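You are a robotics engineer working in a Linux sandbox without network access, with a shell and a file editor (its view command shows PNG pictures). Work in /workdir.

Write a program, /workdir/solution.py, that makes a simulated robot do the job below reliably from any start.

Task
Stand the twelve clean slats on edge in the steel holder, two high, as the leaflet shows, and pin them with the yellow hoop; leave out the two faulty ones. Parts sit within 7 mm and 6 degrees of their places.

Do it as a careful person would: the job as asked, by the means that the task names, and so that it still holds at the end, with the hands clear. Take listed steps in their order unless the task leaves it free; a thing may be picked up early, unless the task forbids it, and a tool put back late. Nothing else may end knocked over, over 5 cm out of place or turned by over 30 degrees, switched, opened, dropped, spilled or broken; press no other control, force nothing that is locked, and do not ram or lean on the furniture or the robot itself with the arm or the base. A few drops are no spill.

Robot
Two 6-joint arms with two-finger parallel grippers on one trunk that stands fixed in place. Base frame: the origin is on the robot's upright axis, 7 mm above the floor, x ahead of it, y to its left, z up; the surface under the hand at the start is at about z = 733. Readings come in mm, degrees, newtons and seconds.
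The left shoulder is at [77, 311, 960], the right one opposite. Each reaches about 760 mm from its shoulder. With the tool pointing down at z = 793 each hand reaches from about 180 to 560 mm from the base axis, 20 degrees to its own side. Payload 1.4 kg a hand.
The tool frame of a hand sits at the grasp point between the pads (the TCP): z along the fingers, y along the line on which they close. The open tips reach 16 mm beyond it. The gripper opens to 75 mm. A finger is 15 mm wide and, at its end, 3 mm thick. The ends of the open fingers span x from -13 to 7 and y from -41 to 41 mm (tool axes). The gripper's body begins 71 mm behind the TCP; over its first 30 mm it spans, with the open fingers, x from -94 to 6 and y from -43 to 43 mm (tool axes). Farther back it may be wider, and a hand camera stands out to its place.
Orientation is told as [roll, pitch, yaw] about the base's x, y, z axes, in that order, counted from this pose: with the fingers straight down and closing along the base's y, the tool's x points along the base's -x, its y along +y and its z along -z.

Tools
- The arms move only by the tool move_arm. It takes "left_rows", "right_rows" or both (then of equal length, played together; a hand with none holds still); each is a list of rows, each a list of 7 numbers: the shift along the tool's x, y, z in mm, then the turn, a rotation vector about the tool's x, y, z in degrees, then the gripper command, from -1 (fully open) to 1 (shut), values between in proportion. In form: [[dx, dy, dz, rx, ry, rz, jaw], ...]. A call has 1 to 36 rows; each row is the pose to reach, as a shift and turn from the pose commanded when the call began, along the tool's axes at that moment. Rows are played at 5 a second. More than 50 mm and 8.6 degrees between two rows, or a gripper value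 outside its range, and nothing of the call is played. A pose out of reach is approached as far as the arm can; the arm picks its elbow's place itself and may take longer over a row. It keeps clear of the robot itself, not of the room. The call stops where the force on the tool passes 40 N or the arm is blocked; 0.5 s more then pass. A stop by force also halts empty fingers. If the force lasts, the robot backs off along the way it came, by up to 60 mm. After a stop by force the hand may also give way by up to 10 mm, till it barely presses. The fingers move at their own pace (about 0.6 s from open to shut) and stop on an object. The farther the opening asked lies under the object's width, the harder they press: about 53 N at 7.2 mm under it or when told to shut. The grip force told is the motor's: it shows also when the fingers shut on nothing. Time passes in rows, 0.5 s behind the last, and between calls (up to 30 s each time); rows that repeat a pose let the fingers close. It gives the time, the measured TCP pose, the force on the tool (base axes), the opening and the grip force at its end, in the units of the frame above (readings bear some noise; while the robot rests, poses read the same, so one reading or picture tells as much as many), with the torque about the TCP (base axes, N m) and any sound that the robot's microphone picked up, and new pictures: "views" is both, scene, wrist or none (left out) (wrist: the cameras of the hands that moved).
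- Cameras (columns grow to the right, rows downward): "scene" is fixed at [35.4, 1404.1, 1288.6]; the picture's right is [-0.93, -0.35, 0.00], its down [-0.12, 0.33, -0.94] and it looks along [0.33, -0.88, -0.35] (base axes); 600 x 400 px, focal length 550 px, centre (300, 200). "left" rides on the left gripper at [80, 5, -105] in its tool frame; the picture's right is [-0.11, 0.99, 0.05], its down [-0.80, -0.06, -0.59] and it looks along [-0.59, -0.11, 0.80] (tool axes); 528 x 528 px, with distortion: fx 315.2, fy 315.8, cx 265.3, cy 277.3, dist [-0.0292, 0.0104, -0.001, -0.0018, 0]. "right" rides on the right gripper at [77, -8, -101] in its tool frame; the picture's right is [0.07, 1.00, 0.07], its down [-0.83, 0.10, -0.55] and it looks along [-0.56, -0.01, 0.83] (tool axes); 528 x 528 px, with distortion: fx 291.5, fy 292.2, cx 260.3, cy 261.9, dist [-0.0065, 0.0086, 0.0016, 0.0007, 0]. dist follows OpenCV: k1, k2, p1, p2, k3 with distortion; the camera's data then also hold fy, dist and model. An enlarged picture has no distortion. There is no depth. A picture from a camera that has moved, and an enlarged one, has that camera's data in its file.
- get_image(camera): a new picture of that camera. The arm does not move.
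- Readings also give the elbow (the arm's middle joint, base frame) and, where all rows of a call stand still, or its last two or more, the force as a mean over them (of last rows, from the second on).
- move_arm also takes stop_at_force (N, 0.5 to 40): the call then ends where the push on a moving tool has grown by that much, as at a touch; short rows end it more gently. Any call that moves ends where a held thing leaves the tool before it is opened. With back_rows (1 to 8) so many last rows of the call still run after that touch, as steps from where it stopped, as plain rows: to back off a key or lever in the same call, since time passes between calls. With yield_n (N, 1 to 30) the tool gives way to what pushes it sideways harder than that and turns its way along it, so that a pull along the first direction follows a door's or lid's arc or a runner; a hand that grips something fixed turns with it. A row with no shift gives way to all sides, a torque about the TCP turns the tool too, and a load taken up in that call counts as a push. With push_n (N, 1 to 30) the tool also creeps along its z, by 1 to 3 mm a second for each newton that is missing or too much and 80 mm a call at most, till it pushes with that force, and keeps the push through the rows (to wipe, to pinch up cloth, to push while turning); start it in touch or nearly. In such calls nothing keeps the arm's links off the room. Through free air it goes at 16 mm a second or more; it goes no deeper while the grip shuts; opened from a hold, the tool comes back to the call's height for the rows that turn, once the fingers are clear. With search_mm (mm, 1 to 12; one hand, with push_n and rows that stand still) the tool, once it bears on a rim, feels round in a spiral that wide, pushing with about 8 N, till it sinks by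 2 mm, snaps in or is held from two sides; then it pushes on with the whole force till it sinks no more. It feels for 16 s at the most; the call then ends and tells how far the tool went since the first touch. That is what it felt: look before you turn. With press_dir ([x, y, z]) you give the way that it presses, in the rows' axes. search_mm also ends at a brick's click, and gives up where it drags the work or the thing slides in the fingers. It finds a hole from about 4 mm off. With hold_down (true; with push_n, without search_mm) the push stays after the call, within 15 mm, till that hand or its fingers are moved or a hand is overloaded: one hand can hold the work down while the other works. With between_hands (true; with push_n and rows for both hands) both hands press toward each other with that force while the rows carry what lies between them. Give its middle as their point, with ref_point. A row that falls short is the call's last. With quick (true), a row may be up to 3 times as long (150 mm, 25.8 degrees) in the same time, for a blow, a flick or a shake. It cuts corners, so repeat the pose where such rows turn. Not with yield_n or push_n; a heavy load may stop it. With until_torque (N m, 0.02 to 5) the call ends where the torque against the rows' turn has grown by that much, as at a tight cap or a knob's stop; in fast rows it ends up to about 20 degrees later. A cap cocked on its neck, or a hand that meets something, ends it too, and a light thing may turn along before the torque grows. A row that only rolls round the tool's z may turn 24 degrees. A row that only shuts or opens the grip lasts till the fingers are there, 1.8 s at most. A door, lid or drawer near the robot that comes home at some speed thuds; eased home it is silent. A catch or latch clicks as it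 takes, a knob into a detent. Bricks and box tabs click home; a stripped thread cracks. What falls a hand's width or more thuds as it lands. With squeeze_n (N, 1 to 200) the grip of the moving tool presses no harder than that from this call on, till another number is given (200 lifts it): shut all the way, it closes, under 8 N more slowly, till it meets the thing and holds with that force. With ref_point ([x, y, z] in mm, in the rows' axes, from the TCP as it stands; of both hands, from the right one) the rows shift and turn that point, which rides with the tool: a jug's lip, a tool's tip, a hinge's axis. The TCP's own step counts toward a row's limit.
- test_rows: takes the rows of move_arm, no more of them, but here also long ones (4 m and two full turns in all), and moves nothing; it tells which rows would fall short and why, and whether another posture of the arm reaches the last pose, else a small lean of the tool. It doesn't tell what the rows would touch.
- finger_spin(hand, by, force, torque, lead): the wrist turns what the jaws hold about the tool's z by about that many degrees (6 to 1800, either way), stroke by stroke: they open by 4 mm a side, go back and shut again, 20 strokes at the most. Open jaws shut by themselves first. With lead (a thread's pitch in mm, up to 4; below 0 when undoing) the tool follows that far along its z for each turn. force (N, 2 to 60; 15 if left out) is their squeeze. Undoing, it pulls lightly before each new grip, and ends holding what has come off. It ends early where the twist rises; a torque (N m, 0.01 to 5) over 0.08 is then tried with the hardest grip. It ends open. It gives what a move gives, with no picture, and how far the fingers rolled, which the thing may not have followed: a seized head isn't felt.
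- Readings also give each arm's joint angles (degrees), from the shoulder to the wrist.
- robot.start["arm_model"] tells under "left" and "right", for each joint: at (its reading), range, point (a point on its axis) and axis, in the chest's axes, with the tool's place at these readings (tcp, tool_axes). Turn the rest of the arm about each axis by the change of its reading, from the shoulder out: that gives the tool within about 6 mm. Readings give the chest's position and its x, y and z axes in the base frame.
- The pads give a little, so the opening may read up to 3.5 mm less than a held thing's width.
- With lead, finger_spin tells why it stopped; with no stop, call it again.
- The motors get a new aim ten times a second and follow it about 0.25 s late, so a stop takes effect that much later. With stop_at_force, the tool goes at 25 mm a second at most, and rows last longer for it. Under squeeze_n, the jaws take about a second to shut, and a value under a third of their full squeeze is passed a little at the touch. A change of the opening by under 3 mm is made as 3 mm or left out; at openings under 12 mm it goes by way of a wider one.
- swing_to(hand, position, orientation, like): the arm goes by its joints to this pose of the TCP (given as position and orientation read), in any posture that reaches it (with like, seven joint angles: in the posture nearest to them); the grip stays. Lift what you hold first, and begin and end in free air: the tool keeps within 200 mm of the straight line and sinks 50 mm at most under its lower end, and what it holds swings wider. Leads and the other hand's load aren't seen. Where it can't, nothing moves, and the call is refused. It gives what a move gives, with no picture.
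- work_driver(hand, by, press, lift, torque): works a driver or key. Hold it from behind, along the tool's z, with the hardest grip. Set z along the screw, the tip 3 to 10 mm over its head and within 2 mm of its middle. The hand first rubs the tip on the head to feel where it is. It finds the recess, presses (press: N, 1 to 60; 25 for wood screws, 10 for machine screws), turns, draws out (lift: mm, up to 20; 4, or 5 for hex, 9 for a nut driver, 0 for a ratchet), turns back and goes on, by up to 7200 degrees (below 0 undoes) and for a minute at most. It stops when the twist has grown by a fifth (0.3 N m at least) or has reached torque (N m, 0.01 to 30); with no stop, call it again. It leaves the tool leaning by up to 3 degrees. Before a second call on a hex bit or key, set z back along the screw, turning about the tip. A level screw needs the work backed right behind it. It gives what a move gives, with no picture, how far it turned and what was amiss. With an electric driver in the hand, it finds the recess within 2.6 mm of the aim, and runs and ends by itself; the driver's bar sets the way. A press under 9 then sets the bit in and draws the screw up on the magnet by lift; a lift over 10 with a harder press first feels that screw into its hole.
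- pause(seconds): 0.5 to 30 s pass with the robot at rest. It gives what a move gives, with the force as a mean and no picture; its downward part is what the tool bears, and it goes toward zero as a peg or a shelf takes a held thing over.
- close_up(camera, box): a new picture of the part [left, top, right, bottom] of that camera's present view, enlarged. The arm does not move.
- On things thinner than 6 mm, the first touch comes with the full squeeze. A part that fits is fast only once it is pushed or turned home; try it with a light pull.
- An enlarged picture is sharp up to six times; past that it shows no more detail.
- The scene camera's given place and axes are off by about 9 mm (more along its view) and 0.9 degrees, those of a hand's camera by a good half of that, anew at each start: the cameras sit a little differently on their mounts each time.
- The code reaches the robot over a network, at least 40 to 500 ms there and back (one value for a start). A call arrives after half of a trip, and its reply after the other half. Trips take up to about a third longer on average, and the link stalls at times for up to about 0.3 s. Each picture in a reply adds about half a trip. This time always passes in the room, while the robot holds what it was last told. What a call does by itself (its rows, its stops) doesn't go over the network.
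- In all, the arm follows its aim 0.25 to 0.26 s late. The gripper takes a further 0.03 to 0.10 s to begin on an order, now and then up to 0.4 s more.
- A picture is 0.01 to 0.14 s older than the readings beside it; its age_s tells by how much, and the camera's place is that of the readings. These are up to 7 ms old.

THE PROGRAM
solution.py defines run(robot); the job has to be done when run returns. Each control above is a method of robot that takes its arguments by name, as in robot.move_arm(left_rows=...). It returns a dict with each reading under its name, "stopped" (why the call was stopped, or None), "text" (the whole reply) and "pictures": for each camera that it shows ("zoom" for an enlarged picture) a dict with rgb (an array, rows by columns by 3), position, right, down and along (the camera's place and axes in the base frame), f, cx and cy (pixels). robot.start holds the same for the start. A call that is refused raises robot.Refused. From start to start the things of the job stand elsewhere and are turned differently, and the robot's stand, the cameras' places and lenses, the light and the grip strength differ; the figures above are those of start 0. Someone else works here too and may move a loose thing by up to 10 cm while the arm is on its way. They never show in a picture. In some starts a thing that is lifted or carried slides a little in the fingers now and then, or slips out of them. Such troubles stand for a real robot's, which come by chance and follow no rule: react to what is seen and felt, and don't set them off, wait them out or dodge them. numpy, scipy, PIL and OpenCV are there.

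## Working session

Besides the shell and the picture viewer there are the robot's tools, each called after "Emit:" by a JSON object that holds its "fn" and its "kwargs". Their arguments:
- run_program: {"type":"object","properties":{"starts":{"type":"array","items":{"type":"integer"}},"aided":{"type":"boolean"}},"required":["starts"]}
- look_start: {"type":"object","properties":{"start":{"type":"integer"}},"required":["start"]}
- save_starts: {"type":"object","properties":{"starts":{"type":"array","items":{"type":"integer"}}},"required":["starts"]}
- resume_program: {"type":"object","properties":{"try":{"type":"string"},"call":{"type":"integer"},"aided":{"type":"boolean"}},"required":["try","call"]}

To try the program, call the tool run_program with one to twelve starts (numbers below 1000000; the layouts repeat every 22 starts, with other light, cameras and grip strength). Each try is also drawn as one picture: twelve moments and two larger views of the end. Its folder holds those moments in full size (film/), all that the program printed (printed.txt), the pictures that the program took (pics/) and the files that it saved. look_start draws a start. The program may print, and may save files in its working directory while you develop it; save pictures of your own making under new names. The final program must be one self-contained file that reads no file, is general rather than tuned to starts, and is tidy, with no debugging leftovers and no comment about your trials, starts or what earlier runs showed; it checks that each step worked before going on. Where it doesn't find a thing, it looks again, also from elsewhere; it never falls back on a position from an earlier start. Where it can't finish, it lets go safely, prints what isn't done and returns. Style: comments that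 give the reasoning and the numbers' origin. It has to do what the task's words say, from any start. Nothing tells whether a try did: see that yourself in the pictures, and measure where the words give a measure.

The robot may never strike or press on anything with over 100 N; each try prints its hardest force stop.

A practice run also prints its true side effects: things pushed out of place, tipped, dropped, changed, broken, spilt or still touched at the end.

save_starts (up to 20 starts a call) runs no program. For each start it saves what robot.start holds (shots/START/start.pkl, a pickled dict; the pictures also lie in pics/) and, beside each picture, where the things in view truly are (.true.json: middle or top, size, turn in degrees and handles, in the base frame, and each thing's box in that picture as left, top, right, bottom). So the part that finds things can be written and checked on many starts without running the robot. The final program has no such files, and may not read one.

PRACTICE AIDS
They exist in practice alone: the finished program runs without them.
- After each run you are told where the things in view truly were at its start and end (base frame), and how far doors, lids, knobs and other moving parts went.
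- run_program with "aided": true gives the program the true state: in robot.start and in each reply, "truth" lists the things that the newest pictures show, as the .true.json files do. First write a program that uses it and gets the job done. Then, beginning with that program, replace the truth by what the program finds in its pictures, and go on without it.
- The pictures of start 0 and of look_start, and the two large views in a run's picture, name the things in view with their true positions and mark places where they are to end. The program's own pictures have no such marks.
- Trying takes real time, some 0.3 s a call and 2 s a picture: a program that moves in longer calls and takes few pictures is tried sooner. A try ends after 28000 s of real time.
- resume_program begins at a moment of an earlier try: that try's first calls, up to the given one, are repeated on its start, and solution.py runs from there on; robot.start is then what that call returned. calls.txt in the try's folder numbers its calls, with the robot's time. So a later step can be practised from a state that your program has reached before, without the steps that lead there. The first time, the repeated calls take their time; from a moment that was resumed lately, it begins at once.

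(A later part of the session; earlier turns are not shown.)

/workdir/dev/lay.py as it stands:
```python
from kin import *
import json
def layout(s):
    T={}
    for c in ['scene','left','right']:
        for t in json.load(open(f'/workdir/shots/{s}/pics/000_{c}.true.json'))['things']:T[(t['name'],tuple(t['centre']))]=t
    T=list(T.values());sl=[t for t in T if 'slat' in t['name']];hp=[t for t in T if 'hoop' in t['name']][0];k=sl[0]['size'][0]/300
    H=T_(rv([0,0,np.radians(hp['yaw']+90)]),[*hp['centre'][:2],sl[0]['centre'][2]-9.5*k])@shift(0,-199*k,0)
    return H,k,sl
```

View /workdir/m.png

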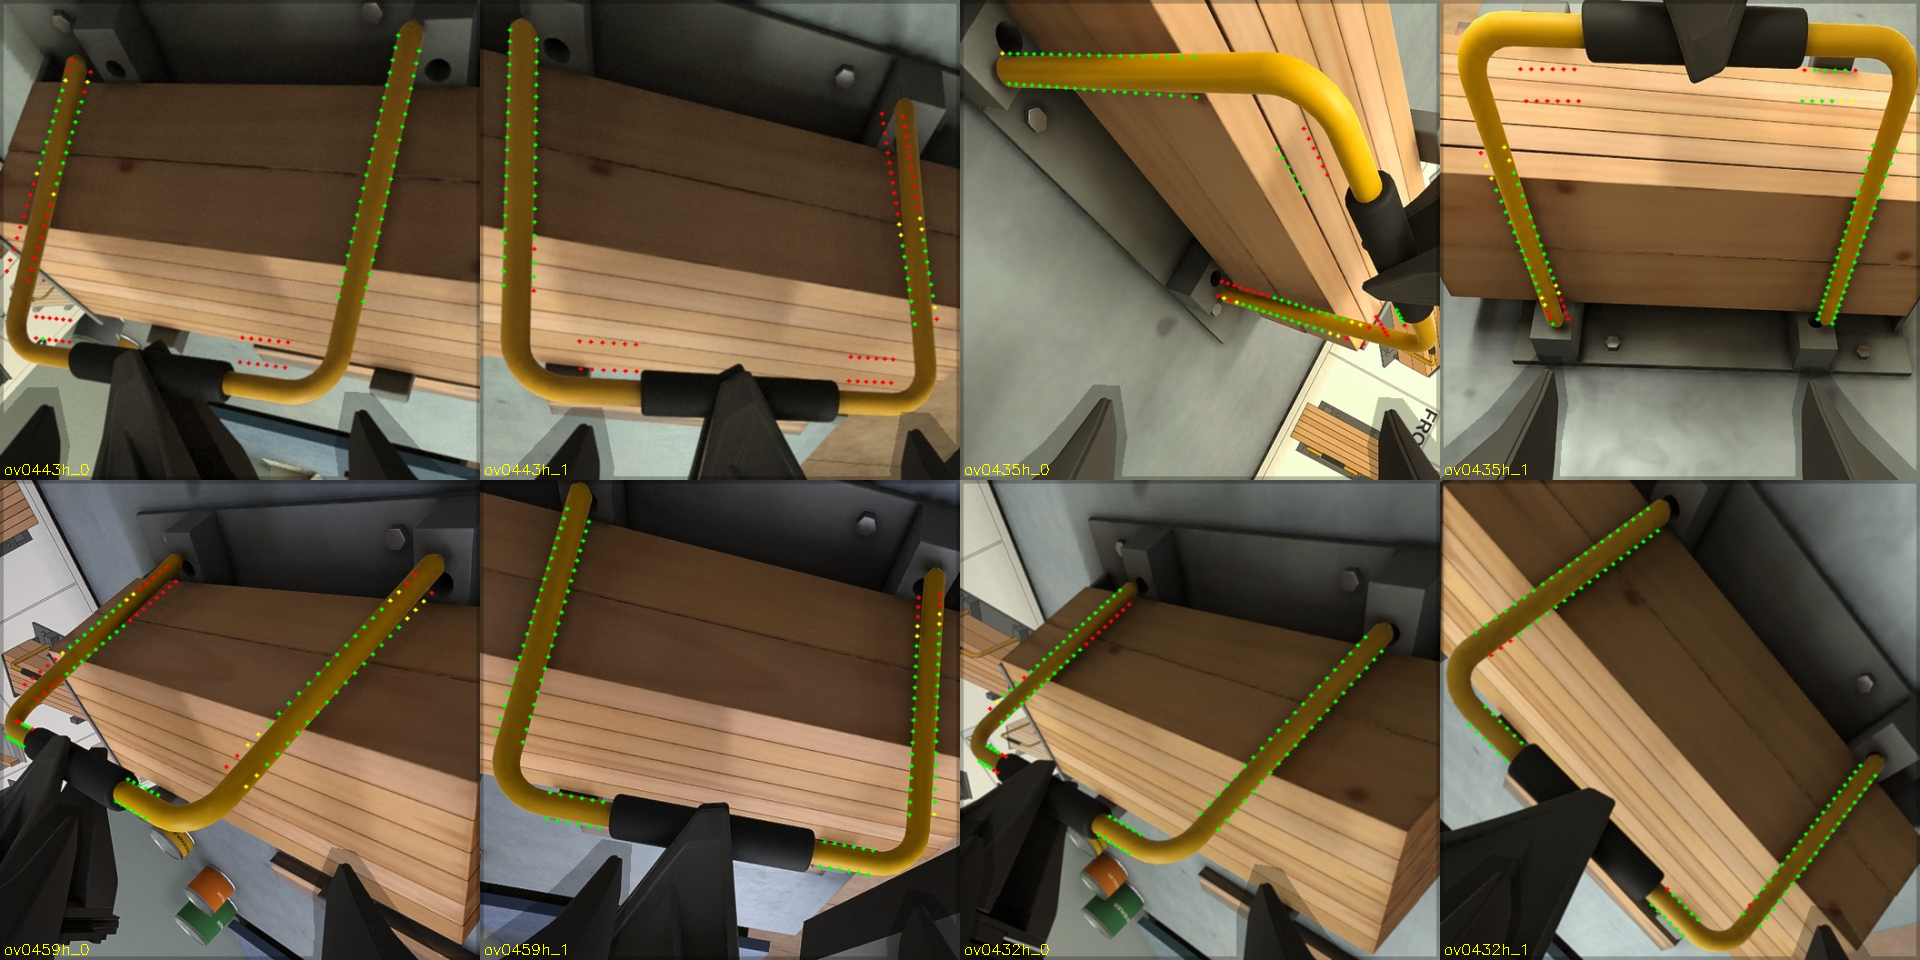

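```bash
cd /workdir && ls runs/019_start38 | grep -v '^ov\|^state' ; ls runs/019_start38/film; cat runs/0*/log.txt runs/0*/printed.txt 2>/dev/null | grep '^   >' | cut -c8-260 | sed 's/[0-9.]\+/N/g' | sort | uniq -c | sort -rn | head -20; echo; cat runs/019*/log.txt | grep sight | sed 's/[][]/ /g' | awk '{m=sqrt($4*$4+$5*$5+$6*$6); if (m>7 || $7<0.85) print}'; grep -h update runs/019*/log.txt | grep -v 'gone \[\]' | cut -c1-200
```

```text
calls.txt
film
film.png
log.txt
pics
printed.txt
solution.py
00_0s.png
01_43s.png
02_75s.png
03_124s.png
04_187s.png
05_235s.png
06_330s.png
07_419s.png
08_580s.png
09_804s.png
10_900s.png
11_1009s.png
      3 N right hand out of reach, approached as far as the arm can: row N (row N: the arm would meet the other arm; short by N mm and N degrees)
      3 N heard: thud
      2 ken
      2 N left hand out of reach, approached as far as the arm can: row N (row N: the arm can't take that pose from this posture; short by N mm and N degrees)
      1  right hand out of reach, approached as far as the arm can: row N (row N: the arm would meet the other arm; short by N mm and N degrees)

           update gone [array([ 902.1, -178.3])] new [] missing 0
```

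```bash
cd /workdir && for f in runs/019*/log.txt; do grep ' held' $f | sed 's/[][(),]/ /g' | awk -v f=$f '{m=sqrt($6*$6+$8*$8); if (NF<17 && (m>8 || $10>3.5 || $10<-3.5 || $12/$13<0.6)) print substr(f,10,7), $0}' | tr -s ' '; done; grep -c push runs/019*/log.txt | cut -d: -f2 | xargs; grep -h ' seen' runs/019*/log.txt | awk '{print $NF}' | sort -n | head -20 | xargs
```

```text
start36 241 485 held right True 8.6 -0.1 -4. -0. 0.2 0. 32 33 open 44.5
start36 301 586 held left True -0.5 0. 1.1 0. 0.2 -0. 35 69 open 18.1
start37 335 599 held left True 1.6 0. -1.8 -0. -0.4 -0. 39 70 open 20.1
start37 376 676 held left True 11.4 0.1 1.3 -0. -1.1 -0.1 36 37 open 47.9
start38 318 703 held left True 0.4 0. 1.1 -0. -0.4 -0.1 42 71 open 18.5
start41 300 553 held left True 1. 0. 0.8 -0. -0.3 -0. 41 71 open 18.0
start42 159 291 held left True 1.1 0.1 6.8 0.1 -8.7 -0. 31 34 open 42.0
start42 221 422 held left True -0. 0.1 0.2 0.1 -4.4 0. 31 36 open 42.2
start46 280 540 held right True 4.8 -0. -9.5 0. 2. 0. 31 33 open 46.4
start46 287 556 held left True -9.3 0.1 4. -0.1 1.2 -0. 65 71 open 19.2
start47 216 459 held left True 3.3 0. 2.6 -0. -5.4 -0. 33 35 open 45.1
3 6 1 2 0 1 3 9 5 7 0 7
0.37 0.39 0.41 0.41 0.41 0.42 0.42 0.42 0.42 0.43 0.43 0.43 0.45 0.46 0.46 0.46 0.46 0.47 0.47 0.47
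```

```bash
cd /workdir && for f in runs/019*/log.txt; do sed -n '1,/survey/p' $f | cut -c1-230; done; cat dev/fake.py dev/fk.sh; head -c 1500 runs/019_start38/printed.txt
```

```text
  67   126 survey k 0.979 z 739.2 n 14 flaws [0.0, 0.17, 0.44] holder [ 407.6 -141.   739.2] hoop [448.7  48.  894. ]
[state 67 t=126.4]
  67   126 pick right [ 376.4 -213.3  748.5] along 20.0 spare 26.9
  69   139   sight [ 0.2  0.5 -0.2] 1.0 bend 83
  76   153   held right True [ 0.9 -0.  -0.4  0.   0.1  0. ] [(31, 34)] open 43.5
  82   161  place 0 left along -29.0 out 0.0 spare 21.7
  85   170   held left True [-0.1  0.   0.3 -0.1 -0.1  0. ] [(45, 69)] open 18.1
  95   182   seen 0 [-2.2 -0.4 -0.2  0.1 -0.  -0.2] 0.93
[state 95 t=182.0]
  95   182 pick right [ 372.6 -293.9  748.5] along 20.0 spare 38.6
  97   188   sight [-0.1  0.  -0.4] 1.0 bend 86
 104   199   held right True [ 2.9 -0.1 -2.   0.  -0.1  0. ] [(32, 34)] open 43.5
 109   206  place 1 left along -29.0 out 0.0 spare 16.9
 112   214   held left True [-2.3  0.   0.6 -0.1  0.4 -0. ] [(49, 65)] open 18.1
 122   226   seen 1 [-2.5  0.2 -0.2  0.1  0.  -0.1] 0.79
[state 122 t=225.6]
 122   226 pick right [ 333.6 -377.9  748.5] along 20.0 spare 21.0
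 124   232   sight [ 0.2 -0.1 -0. ] 1.0 bend 94
 131   243   held right True [ 0.1 -0.1 -1.9 -0.   0.   0. ] [(33, 35)] open 43.5
 136   250  place 2 left along -29.0 out 0.0 spare 31.9
 139   259   held left True [ 0.5  0.  -0.5 -0.  -0.  -0. ] [(42, 66)] open 18.1
 148   270   seen 2 [-2.3  0.1 -0.2  0.1 -0.  -0.3] 0.62
[state 148 t=269.9]
 148   270 pick left [466.8 116.3 748.5] along -20.0 spare 16.1
 151   283   sight [ 0.8  0.1 -0.3] 1.0 bend 70
 162   309   held left True [ 1.3  0.  -1.5 -0.  -0.1 -0. ] [(28, 28)] open 43.5
 167   316  place 3 right along 29.0 out 0.0 spare 25.4
 171   329   held right True [-1.7 -0.3  0.8  0.1 -0.3  0.2] [(59, 67)] open 18.1
 179   342   seen 3 [-3.3  0.9 -0.4  0.1  0.   0.1] 0.97
[state 179 t=342.3]
 179   342 pick left [470.9 201.1 748.5] along -20.0 spare 20.1
 181   348   sight [ 0.6  0.8 -0.8] 1.0 bend 78
 189   368   held left True [ 1.3  0.  -1.6 -0.  -0.1 -0. ] [(28, 29)] open 43.5
 193   374  place 4 right along 29.0 out 0.0 spare 28.5
 197   386   held right True [-1.7 -0.2  0.7  0.1 -0.2  0.1] [(60, 67)] open 18.1
 205   400   seen 4 [-3.   0.7 -0.2  0.  -0.   0.2] 0.74
[state 205 t=399.8]
 205   400 pick left [491.  349.8 748.5] along -20.0 spare 27.7
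 207   405   sight [ 0.8  0.2 -0.5] 1.0 bend 74
 215   426   held left True [ 2.2  0.  -1.4 -0.  -0.  -0. ] [(26, 26)] open 43.5
 219   432  place 5 right along 29.0 out 0.0 spare 28.5
 223   444   held right True [-2.5 -0.2  0.9  0.1  0.2  0.1] [(59, 67)] open 17.8
 231   458   seen 5 [-3.1  0.2 -0.2  0.   0.   0.3] 0.92
[state 231 t=458.1]
 231   458 pick right [ 569.2 -429.8  748.5] along 20.0 spare 62.7
 234   469   sight [-0.5  0.2 -0.4] 1.0 bend 58
 241   485   held right True [ 8.6 -0.1 -4.  -0.   0.2  0. ] [(32, 33)] open 44.5
 245   492  place 6 left along -29.0 out 0.0 spare 30.2
 248   499   held left True [-3.8  0.   1.4 -0.1 -0.3  0. ] [(60, 72)] open 18.1
 259   511   seen 6 [-2.3  4.8  0.2  0.  -0.   0.2] 0.58
[state 259 t=511.2]
 259   511 pick right [ 277.1 -549.2  748.5] along 10.0 spare 45.9
 261   516   sight [-0.3 -0.3 -0. ] 1.0 bend 90
 268   527   held right True [ 2.4 -0.1 -0.8  0.  -0.   0. ] [(33, 34)] open 43.5
 273   534  place 7 left along -39.0 out 0.0 spare 28.3
 276   542   held left True [-3.9  0.   1.6 -0.   0.1 -0. ] [(44, 66)] open 18.1
 285   553   seen 7 [-4.   0.6 -0.   0.  -0.   0.5] 0.37
[state 285 t=552.6]
 285   553 pick right [ 323.1 -686.3  748.5] along 10.0 spare 170.8
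 287   559   sight [-0.  -0.7  0.1] 1.0 bend 61
 294   571   held right True [ 5.3 -0.1 -2.9  0.  -0.   0.1] [(35, 35)] open 43.5
 298   577  place 8 left along -39.0 out 0.0 spare 28.8
 301   586   held left True [-0.5  0.   1.1  0.   0.2 -0. ] [(35, 69)] open 18.1
 311   598   seen 8 [-3.3 -2.4  0.1 -0.   0.  -0.5] 0.64
 311   598   push 8 (0, -9.5, -16.0) 1 2.5
 319   618   seen 8 [-3.   1.   0.1 -0.  -0.   0.4] 0.43
[state 319 t=617.5]
 319   618 pick left [570.3 425.9 748.5] along -29.0 spare 81.7
 321   621   sight [ 1.  -0.1 -0.6] 1.0 bend 60
 329   643   held left True [ 2.   0.  -0.9 -0.   0.1 -0. ] [(29, 30)] open 43.5
 333   649  place 9 right along 20.0 out 0.0 spare 57.6
 337   662   held right True [-0.2 -0.3  0.3  0.1 -0.2  0.1] [(61, 69)] open 18.1
 346   676   seen 9 [-3.2 -0.1 -0.2 -0.1  0.   0.7] 0.66
[state 346 t=676.2]
 346   676 pick left [518.9 571.  748.5] along -29.0 spare 217.1
 348   682   sight [ 1.  -0.6 -0.5] 1.0 bend 61
 357   705   held left True [ 3.9  0.  -1.3 -0.  -0.  -0. ] [(30, 30)] open 43.5
 361   711  place 10 right along 20.0 out 0.0 spare 60.3
 365   724   held right True [-1.4 -0.3  0.7  0.1 -0.3  0.2] [(60, 69)] open 18.1
 374   738   seen 10 [-3.1 -1.7 -0.1 -0.1 -0.   0.4] 0.67
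 374   738   push 10 (0, -9.5, -16.0) 1 2.5
 380   753   seen 10 [-2.8  1.7 -0.  -0.  -0.   0.2] 0.42
[state 380 t=753.1]
 380   753 rake left [694.8 145.9 748.5] -> [639.9 175.9 748.5] 6
           update gone [] new [(array([636.7, 177.6]), 0.0)] missing 0
 387   767 pick left [636.7 177.6 748.5] along 29.0 spare 20.7
 389   772   sight [-0.7 -0.  -0.2] 1.0 bend 52
 396   791   held left True [ 1.1  0.  -4.3  0.   0.3  0. ] [(31, 32)] open 44.3
 401   798  place 11 right along -20.0 out 0.0 spare 85.1
 404   810   held right True [ 1.4 -0.2 -0.3  0.1  0.1  0.2] [(60, 68)] open 18.1
 414   825   seen 11 [-3.9 -6.4 -0.3  0.1 -0.   1.3] 0.83
 414   825   push 11 (0, -9.5, -16.0) 1 2.5
 421   841   seen 11 [-3.7 -0.2 -0.2  0.1  0.   0.2] 0.68
[state 421 t=840.8]
 443   882   held left True [ 8.9  0.5 12.6  1.2 -4.4  1.9] [(59, 107), (54, 107)] open 17.0
miss [-1.7 -0.8  0.4 -0.1  0.3 -0.1]
miss [ 2.4 -2.2 -7.1 -0.3 -0.3  0.1]
miss [ 12.4  -6.8 -11.2  -1.4  -2.    0.3]
real 785 cpu 46
  67   118 survey k 1.081 z 736.5 n 14 flaws [0.0, 0.15, 0.45] holder [496.  -55.4 736.5] hoop [485.4 141.3 909. ]
[state 67 t=117.5]
  67   118 pick right [ 473.3 -142.1  746.7] along 11.0 spare 14.5
  69   130   sight [-0.3 -0.3 -0.5] 1.0 bend 56
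  76   142   held right True [ 2.6 -0.  -1.1  0.  -0.1  0. ] [(29, 34)] open 47.9
  80   148  place 0 left along -32.0 out 0.0 spare 19.9
  83   156   held left True [-1.6  0.1  0.  -0.1  0.2 -0.1] [(53, 70)] open 20.1
  94   167   seen 0 [-3.  -0.5 -0.3  0.1  0.1  0.2] 0.92
[state 94 t=167.1]
  94   167 pick right [ 511.7 -209.3  746.7] along 11.0 spare 32.4
  96   173   sight [-0.  -0.3 -0.2] 1.0 bend 59
 104   184   held right True [ 2.9 -0.1 -1.5  0.  -0.2  0. ] [(32, 33)] open 47.9
 110   192  place 1 left along -32.0 out 0.0 spare 17.7
 113   199   held left True [ 2.6  0.  -1.1 -0.1 -0.6  0.1] [(54, 71)] open 20.1
 124   211   seen 1 [-3.2  0.2 -0.3  0.1  0.1  0.4] 0.75
[state 124 t=211.0]
 124   211 pick right [ 506.5 -298.1  746.7] along 11.0 spare 17.1
 126   217   sight [-0.1 -0.4 -0.3] 1.0 bend 66
 133   227   held right True [ 1.9 -0.1 -1.3 -0.  -0.2 -0. ] [(34, 35)] open 47.9
 140   235  place 2 left along -32.0 out 0.0 spare 28.3
 143   243   held left True [ 1.4  0.  -1.5 -0.1 -0.6  0. ] [(47, 66)] open 20.1
 154   254   seen 2 [-3.3 -0.6 -0.3  0.1  0.1  0.4] 0.72
[state 154 t=253.9]
 154   254 pick left [471.3 216.8 746.7] along 22.0 spare 15.8
 156   263   sight [-0.8  0.1 -1.7] 1.0 bend 57
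 165   288   held left True [ 0.6  0.  -3.3  0.   0.   0. ] [(33, 36)] open 47.9
 169   294  place 3 right along -22.0 out 0.0 spare 56.7
 173   305   held right True [-2.4 -0.1  1.9  0.1 -0.  -0. ] [(64, 72)] open 20.1
 184   319   seen 3 [-4.1 -1.3 -0.5  0.1  0.   0.5] 0.94
 184   319   push 3 (-150.0, 0, -5) 0 2
 190   328   seen 3 [-3.3 -0.3 -0.6  0.1 -0.   0.5] 0.94
[state 190 t=328.5]
 190   328 pick left [496.6 291.7 746.7] along 22.0 spare 19.9
 192   336   sight [ 0.1 -0.4 -0.6] 1.0 bend 60
 200   356   held left True [ 1.  0. -2.  0. -0. -0.] [(33, 35)] open 47.9
 204   362  place 4 right along -32.0 out 0.0 spare 53.5
 208   373   held right True [-2.6 -0.   0.7  0.1  0.  -0. ] [(60, 71)] open 20.1
 216   385   seen 4 [-3.8 -0.2 -0.4  0.1  0.   0.3] 0.64
[state 216 t=385.0]
 216   385 pick left [480.1 444.  746.7] along 22.0 spare 18.8
 218   390   sight [ 0.1 -0.1 -0.6] 1.0 bend 57
 228   414   held left True [-0.2  0.  -1.7  0.  -0.   0. ] [(32, 37)] open 47.9
 233   421  place 5 right along -32.0 out 0.0 spare 53.5
 237   433   held right True [-0.8 -0.   2.5  0.1  1.9 -0. ] [(57, 71)] open 20.1
 245   445   seen 5 [-3.3  0.1 -0.2  0.   0.1  0.5] 0.68
[state 245 t=444.9]
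 245   445 pick right [ 516.3 -446.8  746.7] along 11.0 spare 20.3
 247   450   sight [-0.1 -0.1 -0. ] 1.0 bend 63
 254   463   held right True [ 1.8 -0.1 -1.5  0.  -0.2  0. ] [(34, 35)] open 47.9
 258   468  place 6 left along -32.0 out 0.0 spare 29.6
 261   476   held left True [ 1.   0.   0.  -0.  -0.1  0. ] [(50, 71)] open 20.1
 271   486   seen 6 [-3.  -0.2 -0.3  0.   0.2  0.2] 0.67
[state 271 t=485.9]
 271   486 pick right [ 516.6 -551.2  746.7] along 11.0 spare 117.1
 273   490   sight [ 0.5 -0.3 -0. ] 1.0 bend 62
 280   501   held right True [ 5.4 -0.1 -3.7  0.  -0.1  0.1] [(33, 35)] open 47.9
 285   507  place 7 left along -32.0 out 0.0 spare 28.4
 288   516   held left True [-0.   0.   0.9 -0.1  2.7  0. ] [(57, 70)] open 20.1
 298   526   seen 7 [-3.9  0.8 -0.1  0.   0.   0.7] 0.63
[state 298 t=526.3]
 298   526 pick right [ 527.8 -370.   746.7] along 0.0 spare 128.1
 300   533   sight [-0.  -0.3  0.1] 1.0 bend 59
 304   538  lay [ 487.8 -470.   746.7]
           update gone [] new [(array([ 486. , -469.3]), 0.17)] missing 0
 310   547 rake right [ 729.6 -217.   746.7] -> [ 637.2 -205.1  746.7] 9
           update gone [] new [(array([ 637.2, -212.1]), 0.0)] missing 0
 317   562 pick right [ 637.2 -212.1  746.7] along 43.0 spare 75.0
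 320   573   sight [-0.   0.5 -0.5] 1.0 bend 34
 327   586   held right True [ 1.7 -0.1 -1.   0.  -0.7 -0. ] [(28, 28)] open 47.9
 332   592  place 8 left along -22.0 out 0.0 spare 14.6
 335   599   held left True [ 1.6  0.  -1.8 -0.  -0.4 -0. ] [(39, 70)] open 20.1
 346   611   seen 8 [-4.  -1.5 -0.2 -0.   0.  -0.2] 0.74
 346   611   push 8 (0, -9.5, -16.0) 1 2.5
 354   630   seen 8 [-4.9  1.8 -0.   0.  -0.   0.7] 0.42
 354   630   push 8 (-150.0, 0, -5) 0 3
 361   641   seen 8 [-4.1  1.3 -0.3  0.1  0.1  0.9] 0.41
 361   641   push 8 (-150.0, 0, -5) 0 4
[state 365 t=646.4]
 365   646 pick left [473.3 528.7 746.7] along 11.0 spare 50.2
 367   652   sight [ 0.4 -0.5 -0.4] 1.0 bend 58
 376   676   held left True [11.4  0.1  1.3 -0.  -1.1 -0.1] [(36, 37)] open 47.9
 380   682  place 9 right along -32.0 out 0.0 spare 63.2
 384   694   held right True [-1.1 -0.2  1.1  0.1 -0.2  0.1] [(67, 72)] open 20.1
 393   707   seen 9 [-3.6 -2.1 -0.1 -0.   0.   1. ] 0.72
 393   707   push 9 (0, -9.5, -16.0) 1 2.5
 400   721   seen 9 [-4.3  0.5 -0.2  0.   0.1  1. ] 0.47
 400   721   push 9 (-150.0, 0, -5) 0 3
 407   730   seen 9 [-3.6  1.1 -0.4  0.1  0.1  1.2] 0.49
[state 407 t=730.5]
 407   730 pick left [579.8 623.7 746.7] along -43.0 spare 195.4
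 409   738   sight [ 0.3 -0.7  0.4] 1.0 bend 54
 418   758   held left True [ 4.2  0.  -1.6 -0.   2.8 -0. ] [(33, 33)] open 47.9
   > 423 left hand out of reach, approached as far as the arm can: row 1 (row 1: the arm can't take that pose from this posture; short by 0.0 mm and 3.0 degrees)
Traceback (most recent call last):
  File "solution.py", line 1808, in run
    try: _run(Logged(robot))
         ~~~~^^^^^^^^^^^^^^^
  File "solution.py", line 1715, in run
    job.add_slat()
    ~~~~~~~~~~~~^^
  File "solution.py", line 1781, in g
    r = f(self, *a, **k)
  File "solution.py", line 1693, in add_slat
    self.hand_over(giver, place.grip)
    ~~~~~~~~~~~~~~^^^^^^^^^^^^^^^^^^^
  File "solution.py", line 1338, in hand_over
    self.grip(giver, WIDTH * k + 18)
    ~~~~~~~~~^^^^^^^^^^^^^^^^^^^^^^^
  File "solution.py", line 342, in grip
    self.play({arm: np.array([arm.command] * 3)})
    ~~~~~~~~~^^^^^^^^^^^^^^^^^^^^^^^^^^^^^^^^^^^^
  File "solution.py", line 314, in play
    raise Trouble(f"a move ended early: {reply['stopped'] or 'out of reach'}")
<run_path>.Trouble: a move ended early: out of reach

EXC Trouble('a move ended early: out of reach') add_slat>hand_over>grip>play
real 644 cpu 43
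  67   144 survey k 1.006 z 745.0 n 14 flaws [0.0, 0.15, 0.47] holder [477.3 -39.9 745. ] hoop [450.8 150.5 905.4]
[state 67 t=143.6]
  67   144 pick right [ 500.3 -106.8  754.5] along 20.0 spare 20.2
  69   157   sight [ 0.5  0.1 -0.6] 1.0 bend 63
  76   172   held right True [ 3.4 -0.  -1.3  0.  -0.   0. ] [(30, 36)] open 44.8
  80   179  place 0 left along -30.0 out 0.0 spare 21.4
  83   186   held left True [-2.6  0.1  0.2 -0.1  0.1 -0.2] [(67, 69)] open 18.5
  92   200   seen 0 [-1.9 -0.1 -0.2  0.1 -0.   0.3] 0.99
[state 92 t=199.6]
  92   200 pick right [ 491.3 -216.8  754.5] along 20.0 spare 19.1
  94   205   sight [ 0.4 -0.7 -0.6] 1.0 bend 60
 102   218   held right True [ 1.  -0.  -0.9  0.  -0.1 -0. ] [(34, 36)] open 44.8
 108   228  place 1 left along -30.0 out 0.0 spare 21.5
 111   235   held left True [-1.   0.1 -0.4 -0.1  0.1 -0.1] [(59, 69)] open 18.5
 120   249   seen 1 [-2.6  0.9 -0.1  0.1  0.1  0.5] 0.75
[state 120 t=248.7]
 120   249 pick right [ 514.4 -285.3  754.5] along 10.0 spare 24.6
 122   255   sight [ 0.4 -0.8 -0.6] 1.0 bend 56
 129   268   held right True [ 1.5 -0.1 -1.4 -0.  -0.2 -0. ] [(37, 38)] open 44.8
 134   276  place 2 left along -40.0 out 0.0 spare 32.2
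 137   286   held left True [ 0.6  0.   1.   0.  -0.1 -0. ] [(51, 70)] open 18.5
 147   300   seen 2 [-2.4  0.4 -0.   0.1 -0.   0.6] 0.69
[state 147 t=300.3]
 147   300 pick left [408.6 226.5 754.5] along 20.0 spare 18.0
 149   308   sight [ 0.5 -0.1 -0.4] 1.0 bend 78
 158   338   held left True [-7.  -0.  -1.5  0.  -0.1  0. ] [(30, 34)] open 44.8
 162   346  place 3 right along -30.0 out 0.0 spare 49.9
 166   357   held right True [ 6.8 -0.2 -2.6 -0.   0.2  0. ] [(59, 73)] open 18.5
 174   371   seen 3 [-2.3  0.2 -0.1  0.1 -0.1  0.5] 0.99
[state 174 t=371.4]
 174   371 pick left [425.6 304.7 754.5] along 20.0 spare 17.1
 176   378   sight [ 0.5  0.1 -0.7] 1.0 bend 72
 184   400   held left True [ 0.   0.  -1.4  0.  -0.1  0. ] [(29, 34)] open 44.8
 188   408  place 4 right along -30.0 out 0.0 spare 48.9
 192   419   held right True [-0.  -0.2 -0.8  0.   0.   0. ] [(58, 71)] open 18.8
 200   433   seen 4 [-2.1  1.1 -0.   0.1 -0.1  0.2] 0.86
[state 200 t=433.0]
 200   433 pick left [427.8 452.2 754.5] along 20.0 spare 13.3
 202   439   sight [ 0.8  1.  -0.2] 1.0 bend 79
 210   460   held left True [-1.   0.  -1.2  0.  -0.1 -0. ] [(31, 35)] open 44.8
 214   467  place 5 right along -30.0 out 0.0 spare 48.9
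 218   479   held right True [ 1.3 -0.1 -0.5  0.   0.1  0. ] [(55, 70)] open 18.5
 228   495   seen 5 [-2.4  0.6 -0.1  0.1 -0.   0.2] 0.96
[state 228 t=495.2]
 228   495 pick right [ 535.6 -461.   754.5] along 10.0 spare 47.1
 230   500   sight [ 0.5 -0.4 -0.3] 1.0 bend 57
 237   514   held right True [ 2.2 -0.1 -2.   0.  -0.1  0. ] [(37, 38)] open 44.8
 241   521  place 6 left along -40.0 out 0.0 spare 25.3
 244   529   held left True [-0.7  0.1  0.8 -0.  -0.3  0. ] [(60, 72)] open 18.5
< truncated lines 266-1113 >
... sight [ 0.6 -0.1 -0.1] 1.0 bend 67
  76   170   held right True [ 1.6 -0.  -0.8 -0.   0.1  0. ] [(35, 37)] open 41.4
  81   178  place 0 left along -28.0 out 0.0 spare 9.9
  84   186   held left True [-2.2  0.1  0.5 -0.1  0.3 -0.1] [(64, 71)] open 17.1
  92   199   seen 0 [-2.6  2.6  0.3  0.  -0.1 -1.1] 0.86
[state 92 t=198.6]
  92   199 pick right [ 455.7 -319.5  748.6] along 9.0 spare 30.6
  94   205   sight [-0.2 -0.1 -0.2] 1.0 bend 63
 101   217   held right True [-0.7 -0.1 -1.2 -0.   0.   0. ] [(38, 40)] open 41.4
 107   227  place 1 left along -37.0 out 0.0 spare 9.8
 110   236   held left True [-0.2  0.1  1.7 -0.1  0.4 -0. ] [(61, 65)] open 17.1
 118   248   seen 1 [-2.4  0.2 -0.3  0.1 -0.  -0. ] 0.86
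[state 118 t=248.4]
 118   248 pick right [ 446.6 -401.4  748.6] along 9.0 spare 20.6
 120   255   sight [ 0.2  0.1 -0. ] 1.0 bend 62
 127   268   held right True [-2.8 -0.1 -2.2  0.1 -0.2  0.1] [(38, 39)] open 41.4
 133   278  place 2 left along -37.0 out 0.0 spare 22.4
 136   286   held left True [ 2.2  0.  -1.3  0.   0.2 -0. ] [(49, 67)] open 17.1
 146   300   seen 2 [-3.   1.1 -0.1  0.   0.  -0.1] 0.68
[state 146 t=300.4]
 146   300 pick left [455.2  99.1 748.6] along 19.0 spare 15.8
 148   306   sight [-1.1  0.1  0.6] 1.0 bend 62
 157   330   held left True [ 0.1  0.   2.9 -0.2 -0.1  0. ] [(41, 41)] open 42.6
 161   337  place 3 right along -28.0 out 0.0 spare 44.4
 165   350   held right True [-0.7 -0.  -1.1  0.   0.3 -0.1] [(52, 70)] open 17.1
 175   368   seen 3 [-2.1  0.  -0.3  0.  -0.  -0.1] 0.99
[state 175 t=367.5]
 175   368 pick left [483.  197.8 748.6] along -28.0 spare 26.2
 177   373   sight [ 0.7 -0.3  0.2] 1.0 bend 81
 185   395   held left True [ 1.   0.   0.2 -0.1 -0.2 -0. ] [(34, 34)] open 41.4
 189   402  place 4 right along 19.0 out 0.0 spare 40.9
 193   415   held right True [-0.4 -0.1  0.5  0.  -0.   0. ] [(60, 72)] open 17.1
 203   435   seen 4 [-2.1  0.2 -0.3  0.1 -0.  -0. ] 0.74
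[state 203 t=434.6]
 203   435 pick left [465.9 343.9 748.6] along 19.0 spare 20.4
 205   441   sight [-0.3 -0.3  0. ] 1.0 bend 55
 212   457   held left True [ 1.2  0.  -1.1  0.  -0.2 -0. ] [(34, 34)] open 41.4
 216   465  place 5 right along -28.0 out 0.0 spare 43.4
 220   482   held right True [-1.4 -0.1  0.1  0.   0.1  0. ] [(47, 69)] open 17.1
 229   498   seen 5 [-2.1 -0.4 -0.2  0.  -0.  -0.1] 1.0
[state 229 t=498.4]
 229   498 pick right [ 503.6 -548.2  748.6] along 9.0 spare 25.6
 231   506   sight [ 0.5 -0.3 -0.2] 1.0 bend 56
 238   520   held right True [ 3.7 -0.1 -2.2  0.   0.   0. ] [(38, 39)] open 41.4
 243   528  place 6 left along -37.0 out 0.0 spare 15.2
 246   537   held left True [-2.5  0.   2.  -0.   0.4  0. ] [(54, 70)] open 17.1
 254   548   seen 6 [-1.4 -0.4 -0.1 -0.  -0.   0.1] 0.61
[state 254 t=548.2]
 254   548 pick right [ 553.5 -705.5  748.6] along -75.0 spare 138.2
 256   555   sight [ 0.2 -0.6  0.1] 1.0 bend 66
 263   569   held right True [ 5.6 -0.1 -4.   0.   0.1  0.1] [(27, 28)] open 41.4
 267   576  place 7 left along -19.0 out 0.0 spare 9.0
 270   587   held left True [-3.2  0.   5.6 -0.   0.6 -0. ] [(45, 61)] open 17.1
 278   598   seen 7 [-1.7 -0.5 -0.1  0.  -0.   0.1] 0.49
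[state 278 t=598.0]
 278   598 rake right [ 685.5 -380.8  748.6] -> [ 613.4 -390.1  748.6] 7
           update gone [] new [(array([ 608.8, -387.4]), 0.0), (array([ 902.1, -178.3]), 0.07)] missing -1
           update gone [array([ 902.1, -178.3])] new [] missing 0
 306   664 pick right [ 608.8 -387.4  748.6] along 19.0 spare 68.1
 308   671   sight [ 2.3 -0.7  1.9] 1.0 bend 43
 315   691   held right True [-3.6  0.   0.4  0.   0.2 -0.1] [(26, 26)] open 41.4
 320   700  place 8 left along -28.0 out 0.0 spare 13.3
 323   708   held left True [ 1.7  0.   0.9 -0.   0.3 -0.1] [(63, 70)] open 17.1
 331   720   seen 8 [-1.2  0.7 -0.   0.   0.   0.4] 0.42
[state 331 t=720.0]
 331   720 pick left [509.5 435.9 748.6] along -28.0 spare 27.9
 333   726   sight [ 0.9 -0.5  0.2] 1.0 bend 68
 341   750   held left True [ 1.9  0.   0.3 -0.1  0.1 -0. ] [(34, 34)] open 41.4
 345   758  place 9 right along 19.0 out 0.0 spare 61.1
 349   771   held right True [ 0.7 -0.  -0.8  0.   0.2 -0. ] [(58, 72)] open 17.1
 358   788   seen 9 [-1.1 -0.7 -0.1 -0.1 -0.   0.3] 0.68
[state 358 t=787.9]
 358   788 pick left [520.2 518.1 748.6] along -28.0 spare 182.6
 360   793   sight [ 0.7 -0.5 -0. ] 1.0 bend 62
 368   817   held left True [ 1.7  0.  -0.3 -0.1  0.  -0. ] [(29, 30)] open 41.4
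 372   824  place 10 right along 19.0 out 0.0 spare 74.6
 376   838   held right True [-0.6 -0.  -0.5  0.   0.3 -0. ] [(55, 72)] open 17.1
 384   853   seen 10 [-0.3  0.5 -0.1  0.  -0.   0.3] 0.41
[state 384 t=853.1]
 384   853 rake left [676.4  89.6 748.6] -> [614.9  78.8 748.6] 6
           update gone [] new [(array([609.5,  77.9]), 0.0)] missing 0
 391   872 pick left [609.5  77.9 748.6] along -37.0 spare 18.8
 393   879   sight [ 1.  -0.1 -0.3] 1.0 bend 49
 401   901   held left True [ 0.4  0.  -0.9 -0.1 -0.   0.1] [(35, 35)] open 41.4
 405   908  place 11 right along 9.0 out 0.0 spare 75.9
 409   922   held right True [-0.2 -0.1 -0.5 -0.  -0.2  0. ] [(53, 71)] open 17.1
 418   938   seen 11 [-0.4 -0.4 -0.1 -0.   0.   0.2] 0.62
[state 418 t=938.5]
 442   986   held left True [ 1.7 -3.1  1.3  0.9 -2.3 -0.2] [(103, 108), (105, 108)] open 16.3
miss [-1.2  1.1 -0.2  0.1  0.3  0.2]
miss [-0.4  0.6 -9.9 -0.2  0.1 -0. ]
miss [ -0.5  -1.8 -20.7  -0.4  -0.3  -0.2]
real 825 cpu 45
  67   118 survey k 0.942 z 741.0 n 14 flaws [0.0, 0.14, 0.47] holder [465.2  13.  741. ] hoop [433.  198.3 891.6]
[state 67 t=117.8]
  67   118 pick right [467.9 -69.9 750. ] along 19.0 spare 24.3
  69   131   sight [-0.1 -0.1 -0.3] 1.0 bend 56
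  76   143   held right True [-3.  -0.  -1.  -0.  -0.1 -0. ] [(30, 39)] open 41.7
  81   149  place 0 left along -28.0 out 0.0 spare 17.5
  84   156   held left True [ 3.1  0.1  0.7 -0.1 -0.6 -0. ] [(54, 70)] open 17.2
  94   166   seen 0 [-2.4 -1.5 -0.3  0.1  0.1 -0.1] 0.99
  94   166   push 0 (0, -9.5, -16.0) 1 2.5
 104   183   seen 0 [-1.8  0.  -0.3  0.3 -0.  -0.1] 1.0
[state 104 t=182.9]
 104   183 pick right [ 445.  -154.4  750. ] along 19.0 spare 39.3
 106   187   sight [-1.   0.1 -0.8] 1.0 bend 58
 113   198   held right True [-1.4 -0.  -1.5 -0.   0.  -0. ] [(35, 38)] open 41.7
 118   205  place 1 left along -28.0 out 0.0 spare 29.9
 121   211   held left True [ 2.2  0.1  0.9 -0.1 -0.3 -0.1] [(57, 67)] open 17.2
 129   221   seen 1 [-1.9 -0.  -0.2  0.1  0.1 -0.1] 0.75
[state 129 t=220.6]
 129   221 pick right [ 534.8 -232.7  750. ] along 19.0 spare 25.3
 131   226   sight [ 0.5  0.4 -0.1] 1.0 bend 62
 138   236   held right True [ 1.1 -0.  -1.9 -0.  -0.1 -0. ] [(34, 39)] open 41.7
 143   243  place 2 left along -28.0 out 0.0 spare 38.0
 146   249   held left True [-0.9  0.1 -0.5 -0.   0.  -0. ] [(48, 65)] open 17.2
 155   259   seen 2 [-1.7 -0.9 -0.2  0.1  0.1 -0.2] 0.72
[state 155 t=259.1]
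 155   259 pick left [392.5 333.4 750. ] along 19.0 spare 33.6
 157   264   sight [-0.2 -0.5  0.2] 1.0 bend 79
 165   282   held left True [ 5.6  0.1 -1.4 -0.2 -0.1 -0. ] [(33, 37)] open 41.7
 170   289  place 3 right along -28.0 out 0.0 spare 46.0
 174   300   held right True [-5.8 -0.3  2.   0.   0.   0.1] [(60, 72)] open 17.2
 184   312   seen 3 [-1.7 -0.8 -0.2  0.1  0.  -0.2] 0.79
[state 184 t=311.5]
 184   312 pick left [432.5 248.  750. ] along -47.0 spare 11.7
 186   318   sight [-0.8 -0.3  1.2] 1.0 bend 103
 195   336   held left True [ 3.8 -0.   2.3 -0.   0.2 -0. ] [(32, 35)] open 42.9
 199   342  place 4 right along 9.0 out 0.0 spare 47.3
 203   353   held right True [-4.1 -0.2  4.6  0.   0.6  0. ] [(59, 74)] open 17.2
 211   363   seen 4 [-2.3 -0.6 -0.1  0.   0.  -0.3] 0.78
[state 211 t=363.0]
 211   363 pick left [417.1 492.3 750. ] along 19.0 spare 17.1
 213   369   sight [-0.4 -0.2 -0.5] 1.0 bend 61
 221   387   held left True [ 2.8  0.  -2.1 -0.1 -0.1  0. ] [(38, 39)] open 41.7
 225   393  place 5 right along -28.0 out 0.0 spare 45.0
 229   403   held right True [-3.6 -0.2  1.9 -0.   0.1  0. ] [(54, 72)] open 17.2
 237   414   seen 5 [-1.9 -1.1 -0.2  0.   0.  -0.2] 0.72
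[state 237 t=413.9]
 237   414 pick right [ 505.9 -432.9  750. ] along 19.0 spare 42.4
 239   418   sight [ 0.6  0.5 -0.2] 1.0 bend 58
 246   430   held right True [ 2.8 -0.  -2.5 -0.  -0.2  0. ] [(37, 38)] open 41.7
 250   435  place 6 left along -28.0 out 0.0 spare 32.5
 253   442   held left True [-2.4  0.1  1.4 -0.1 -0.2  0. ] [(58, 68)] open 17.2
 261   450   seen 6 [-1.1 -3.6 -0.4  0.   0.2  0.1] 0.71
 261   450   push 6 (0, -9.5, -16.0) 1 2.5
 268   466   seen 6 [-1.1 -0.5 -0.3  0.   0.1 -0.1] 0.72
[state 268 t=465.6]
 268   466 pick right [ 632.1 -519.3  750. ] along -38.0 spare 161.1
 270   470   sight [ 1.4  0.2 -0.1] 1.0 bend 64
 278   483   held right True [ 3.4 -0.  -4.1  0.  -0.2  0. ] [(28, 33)] open 41.7
 282   489  place 7 left along 9.0 out 0.0 spare 34.3
 285   496   held left True [-0.7  0.1  1.5 -0.   0.3  0. ] [(57, 68)] open 17.2
 295   506   seen 7 [-1.4 -1.3 -0.3  0.   0.1 -0.2] 0.45
 295   506   push 7 (0, -9.5, -16.0) 1 2.5
 302   521   seen 7 [-1.3 -1.2 -0.3  0.1  0.  -0.1] 0.47
[state 302 t=521.4]
 302   521 rake right [ 719.7 -190.   750. ] -> [ 659.5 -230.9  750. ] 7
           update gone [] new [(array([ 653.7, -230.2]), 0.0)] missing 0
 309   534 pick right [ 653.7 -230.2  750. ] along -38.0 spare 48.4
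 311   539   sight [ 0.3 -0.7  0.1] 1.0 bend 54
 318   553   held right True [ 1.6 -0.  -3.3  0.  -0.1  0. ] [(31, 34)] open 41.7
 324   560  place 8 left along 9.0 out 0.0 spare 34.3
 327   568   held left True [-0.3  0.2  1.9 -0.   0.2 -0. ] [(51, 70)] open 17.2
 336   578   seen 8 [-1.5 -1.6 -0.4  0.1  0.1 -0.1] 0.46
 336   578   push 8 (0, -9.5, -16.0) 1 2.5
 344   593   seen 8 [-0.9 -0.7 -0.4  0.1  0.1 -0.2] 0.47
[state 344 t=593.3]
 344   593 pick left [337.8 574.6 750. ] along 19.0 spare 42.7
 346   596   sight [-0.5  0.3 -0.7] 1.0 bend 63
 355   620   held left True [ 3.4  0.  -2.2 -0.1  0.1 -0. ] [(35, 37)] open 41.7
 359   626  place 9 right along -28.0 out 0.0 spare 64.5
 363   636   held right True [-3.9 -0.1  1.4  0.   0.  -0. ] [(58, 73)] open 17.2
 371   648   seen 9 [-0.5 -1.6 -0.3  0.   0.1  0.1] 0.54
 371   648   push 9 (0, -9.5, -16.0) 1 2.5
 377   659   seen 9 [ 0.2 -0.1 -0.3  0.1  0.1 -0.3] 0.47
[state 377 t=659.0]
 377   659 pick left [433.  694.4 750. ] along -28.0 spare 193.1
 379   664   sight [ 0.4 -0.  -0.1] 1.0 bend 61
 388   684   held left True [ 5.   0.1 -3.7 -0.   0.  -0. ] [(32, 33)] open 41.7
 393   690  place 10 right along 19.0 out 0.0 spare 53.1
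 397   701   held right True [-4.3 -0.3  3.8  0.  -0.2  0.1] [(53, 72)] open 17.2
 405   712   seen 10 [-0.3 -1.6 -0.3  0.   0.1 -0. ] 0.62
 405   712   push 10 (0, -9.5, -16.0) 1 2.5
 412   722   seen 10 [-0.1  0.2 -0.3  0.   0.1 -0.4] 0.47
[state 412 t=722.5]
 412   722 rake left [631.6 404.9 750. ] -> [569.4 410.9 750. ] 6
           update gone [] new [(array([555.6, 409.7]), 0.0)] missing 0
 419   739 pick left [555.6 409.7 750. ] along 19.0 spare 17.4
 422   750   sight [ 0.   0.2 -0.2] 1.0 bend 55
 431   774   held left True [ 0.8  0.  -1.4  0.  -0.1  0. ] [(40, 40)] open 41.7
 435   780  place 11 right along -28.0 out 0.0 spare 77.7
 439   790   held right True [-2.  -0.3  0.1 -0.   0.1  0. ] [(59, 72)] open 17.2
 449   803   seen 11 [-0.5 -4.  -0.2  0.   0.1  0.5] 0.72
 449   803   push 11 (0, -9.5, -16.0) 1 2.5
 458   815   seen 11 [-0.7  0.6  0.  -0.  -0.  -0.2] 0.47
[state 458 t=814.9]
 479   852   held left True [ 0.4 -0.5 -0.9  0.4 -1.2 -0.2] [(86, 108), (105, 108)] open 16.4
miss [ 0.6 -0.7  1.3 -0.2 -0.2  0.1]
miss [-0.2 -0.9 -8.7 -0.3  0.   0.1]
miss [  0.3  -1.1 -22.   -0.2  -0.2  -0.1]
real 734 cpu 41
# offline planning check with perfect motion and perception
import re,sys,pickle,time
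exec(open('/workdir/dev/sol.py').read()+open('/workdir/dev/hook.py').read())
from lay import layout
class Fake(Job):
    minclear=99;moves=0
    def follow(s,paths,mm=36,force=None,touching=False):
        for arm,p in paths.items():
            if mm>30:
                c=s.clearance(arm,p);s.minclear=min(s.minclear,c.min())
                if c.min()<5:s.out.append(f'!{c[0]:.0f}/{c.min():.0f}/{c[-1]:.0f}')
            q=p[-1];arm.motors=q-arm.errors[0]-arm.sag(q);arm.told_tool=chain(arm.told_base,arm.motors)[-1];s.moves+=1
            if not arm.held:arm.opening=37.5*(1-arm.jaw)
    def grip(s,arm,o):s.set_jaw(arm,o);arm.opening=o
    def shut_on(s,arm,w):s.set_jaw(arm,0);arm.opening=w*s.scene.scale
    def look(s,arm,around=None):
        v=View(arm,s.robot.start['pictures'][arm.name],arm.told_mount);v.clear[:]=0;return v
    def measure_held(s,arm,views):arm.held.pose=arm.tool@arm.in_hand;return True
    def sight(s,arm,slat):return np.eye(4)
    def inspect(s,i):
        sl=s.scene.stack[i];s.view_from(s.right,apply(sl.pose,SLAT_POINTS),(-.2,-1,1),270,s.scene.fixtures());return to_step(inv(s.slot(i))@sl.pose@inv(ON_EDGE))
    def push(s,i,*a):Job.push(s,i,*a);s.scene.stack[i].pose=s.slot(i)@ON_EDGE;s.out.append('push')
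    def find_again(s,arm,slat):s.view_from(arm,apply(slat.pose,SLAT_POINTS*1.3),(-.3,0,1),300)
    def rake(s,arm,slat,st):s.out.append(f'R{arm.name[0]}{st.steps}');Job.rake(s,arm,slat,st)
    def pick(s,arm,slat,w):s.out.append(f'[{arm.name[0]}{w.along:.0f}s{w.spare:.0f}');Job.pick(s,arm,slat,w)
    def lay_down(s,arm,t,p):s.out.append(f'lay{norm(p[:3,3]-arm.held.middle):.0f}]');Job.lay_down(s,arm,t,p)
    def place(s,arm,w):s.out.append(f'{w.along:.0f}]');Job.place(s,arm,w)
def make(n,seed=0):
    rng=np.random.default_rng(n+seed*100)
    class R:start=pickle.load(open(f'/workdir/shots/{n}/start.pkl','rb'))
    j=Fake(R,Scene());sc=j.scene;H,k,sl=layout(n);D=shift(rng.normal()*8*(seed>0));H=D@H;j.out=[]
    for a in j.arms:a.errors[0,3:]=rng.normal(size=3)*2.5*DEG*(seed>0)
    sc.scale=k;sc.bench_z=H[2,3];sc.holder=Holder(H,k);sc.hoop=Hoop(H@shift(0,199*k,160*k),k);sc.block=placed(sc.hoop.pose,[BLOCK_BOX],k)
    for t in sl:
        s=Slat(D@shift(*t['centre'])@turn(Z,t['yaw']*DEG),k);s.flaw=0 if 'clean' in t['name'] else .2;sc.loose.append(s)
    return j
if __name__=='__main__':
  seed=int(sys.argv[1])
  for n in map(int,sys.argv[2:]):
    j=make(n,seed);t=time.time();res='ok'
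    try:
        for a in j.arms:j.park(a)
        while len(j.scene.stack)<12:j.add_slat()
        j.pin();j.put_back()
    except Trouble as e:res=f'TROUBLE {len(j.scene.stack)} {e} @'+'>'.join(f.name for f in _tb.extract_tb(e.__traceback__)[1:])
    except Exception:res=_tb.format_exc()[-500:]
    print(n,res,f'{time.time()-t:.0f}s mv{j.moves} clr{j.minclear:.0f}',re.sub(r'\[[lr]-?[0-5]?\ds\d\d+ -?[0-5]?\d\] ?','.',' '.join(j.out)),flush=True)
#!/bin/bash
cd /workdir; cat src/[a-y]_*.py > dev/sol.py; cd dev; export OMP_NUM_THREADS=1 OPENBLAS_NUM_THREADS=1; (python3 fake.py $1 $(seq 0 10) > /tmp/f1 & python3 fake.py $1 $(seq 11 21) > /tmp/f2; wait); grep -hv '^miss' /tmp/f1 /tmp/f2
real 839 cpu 45
```

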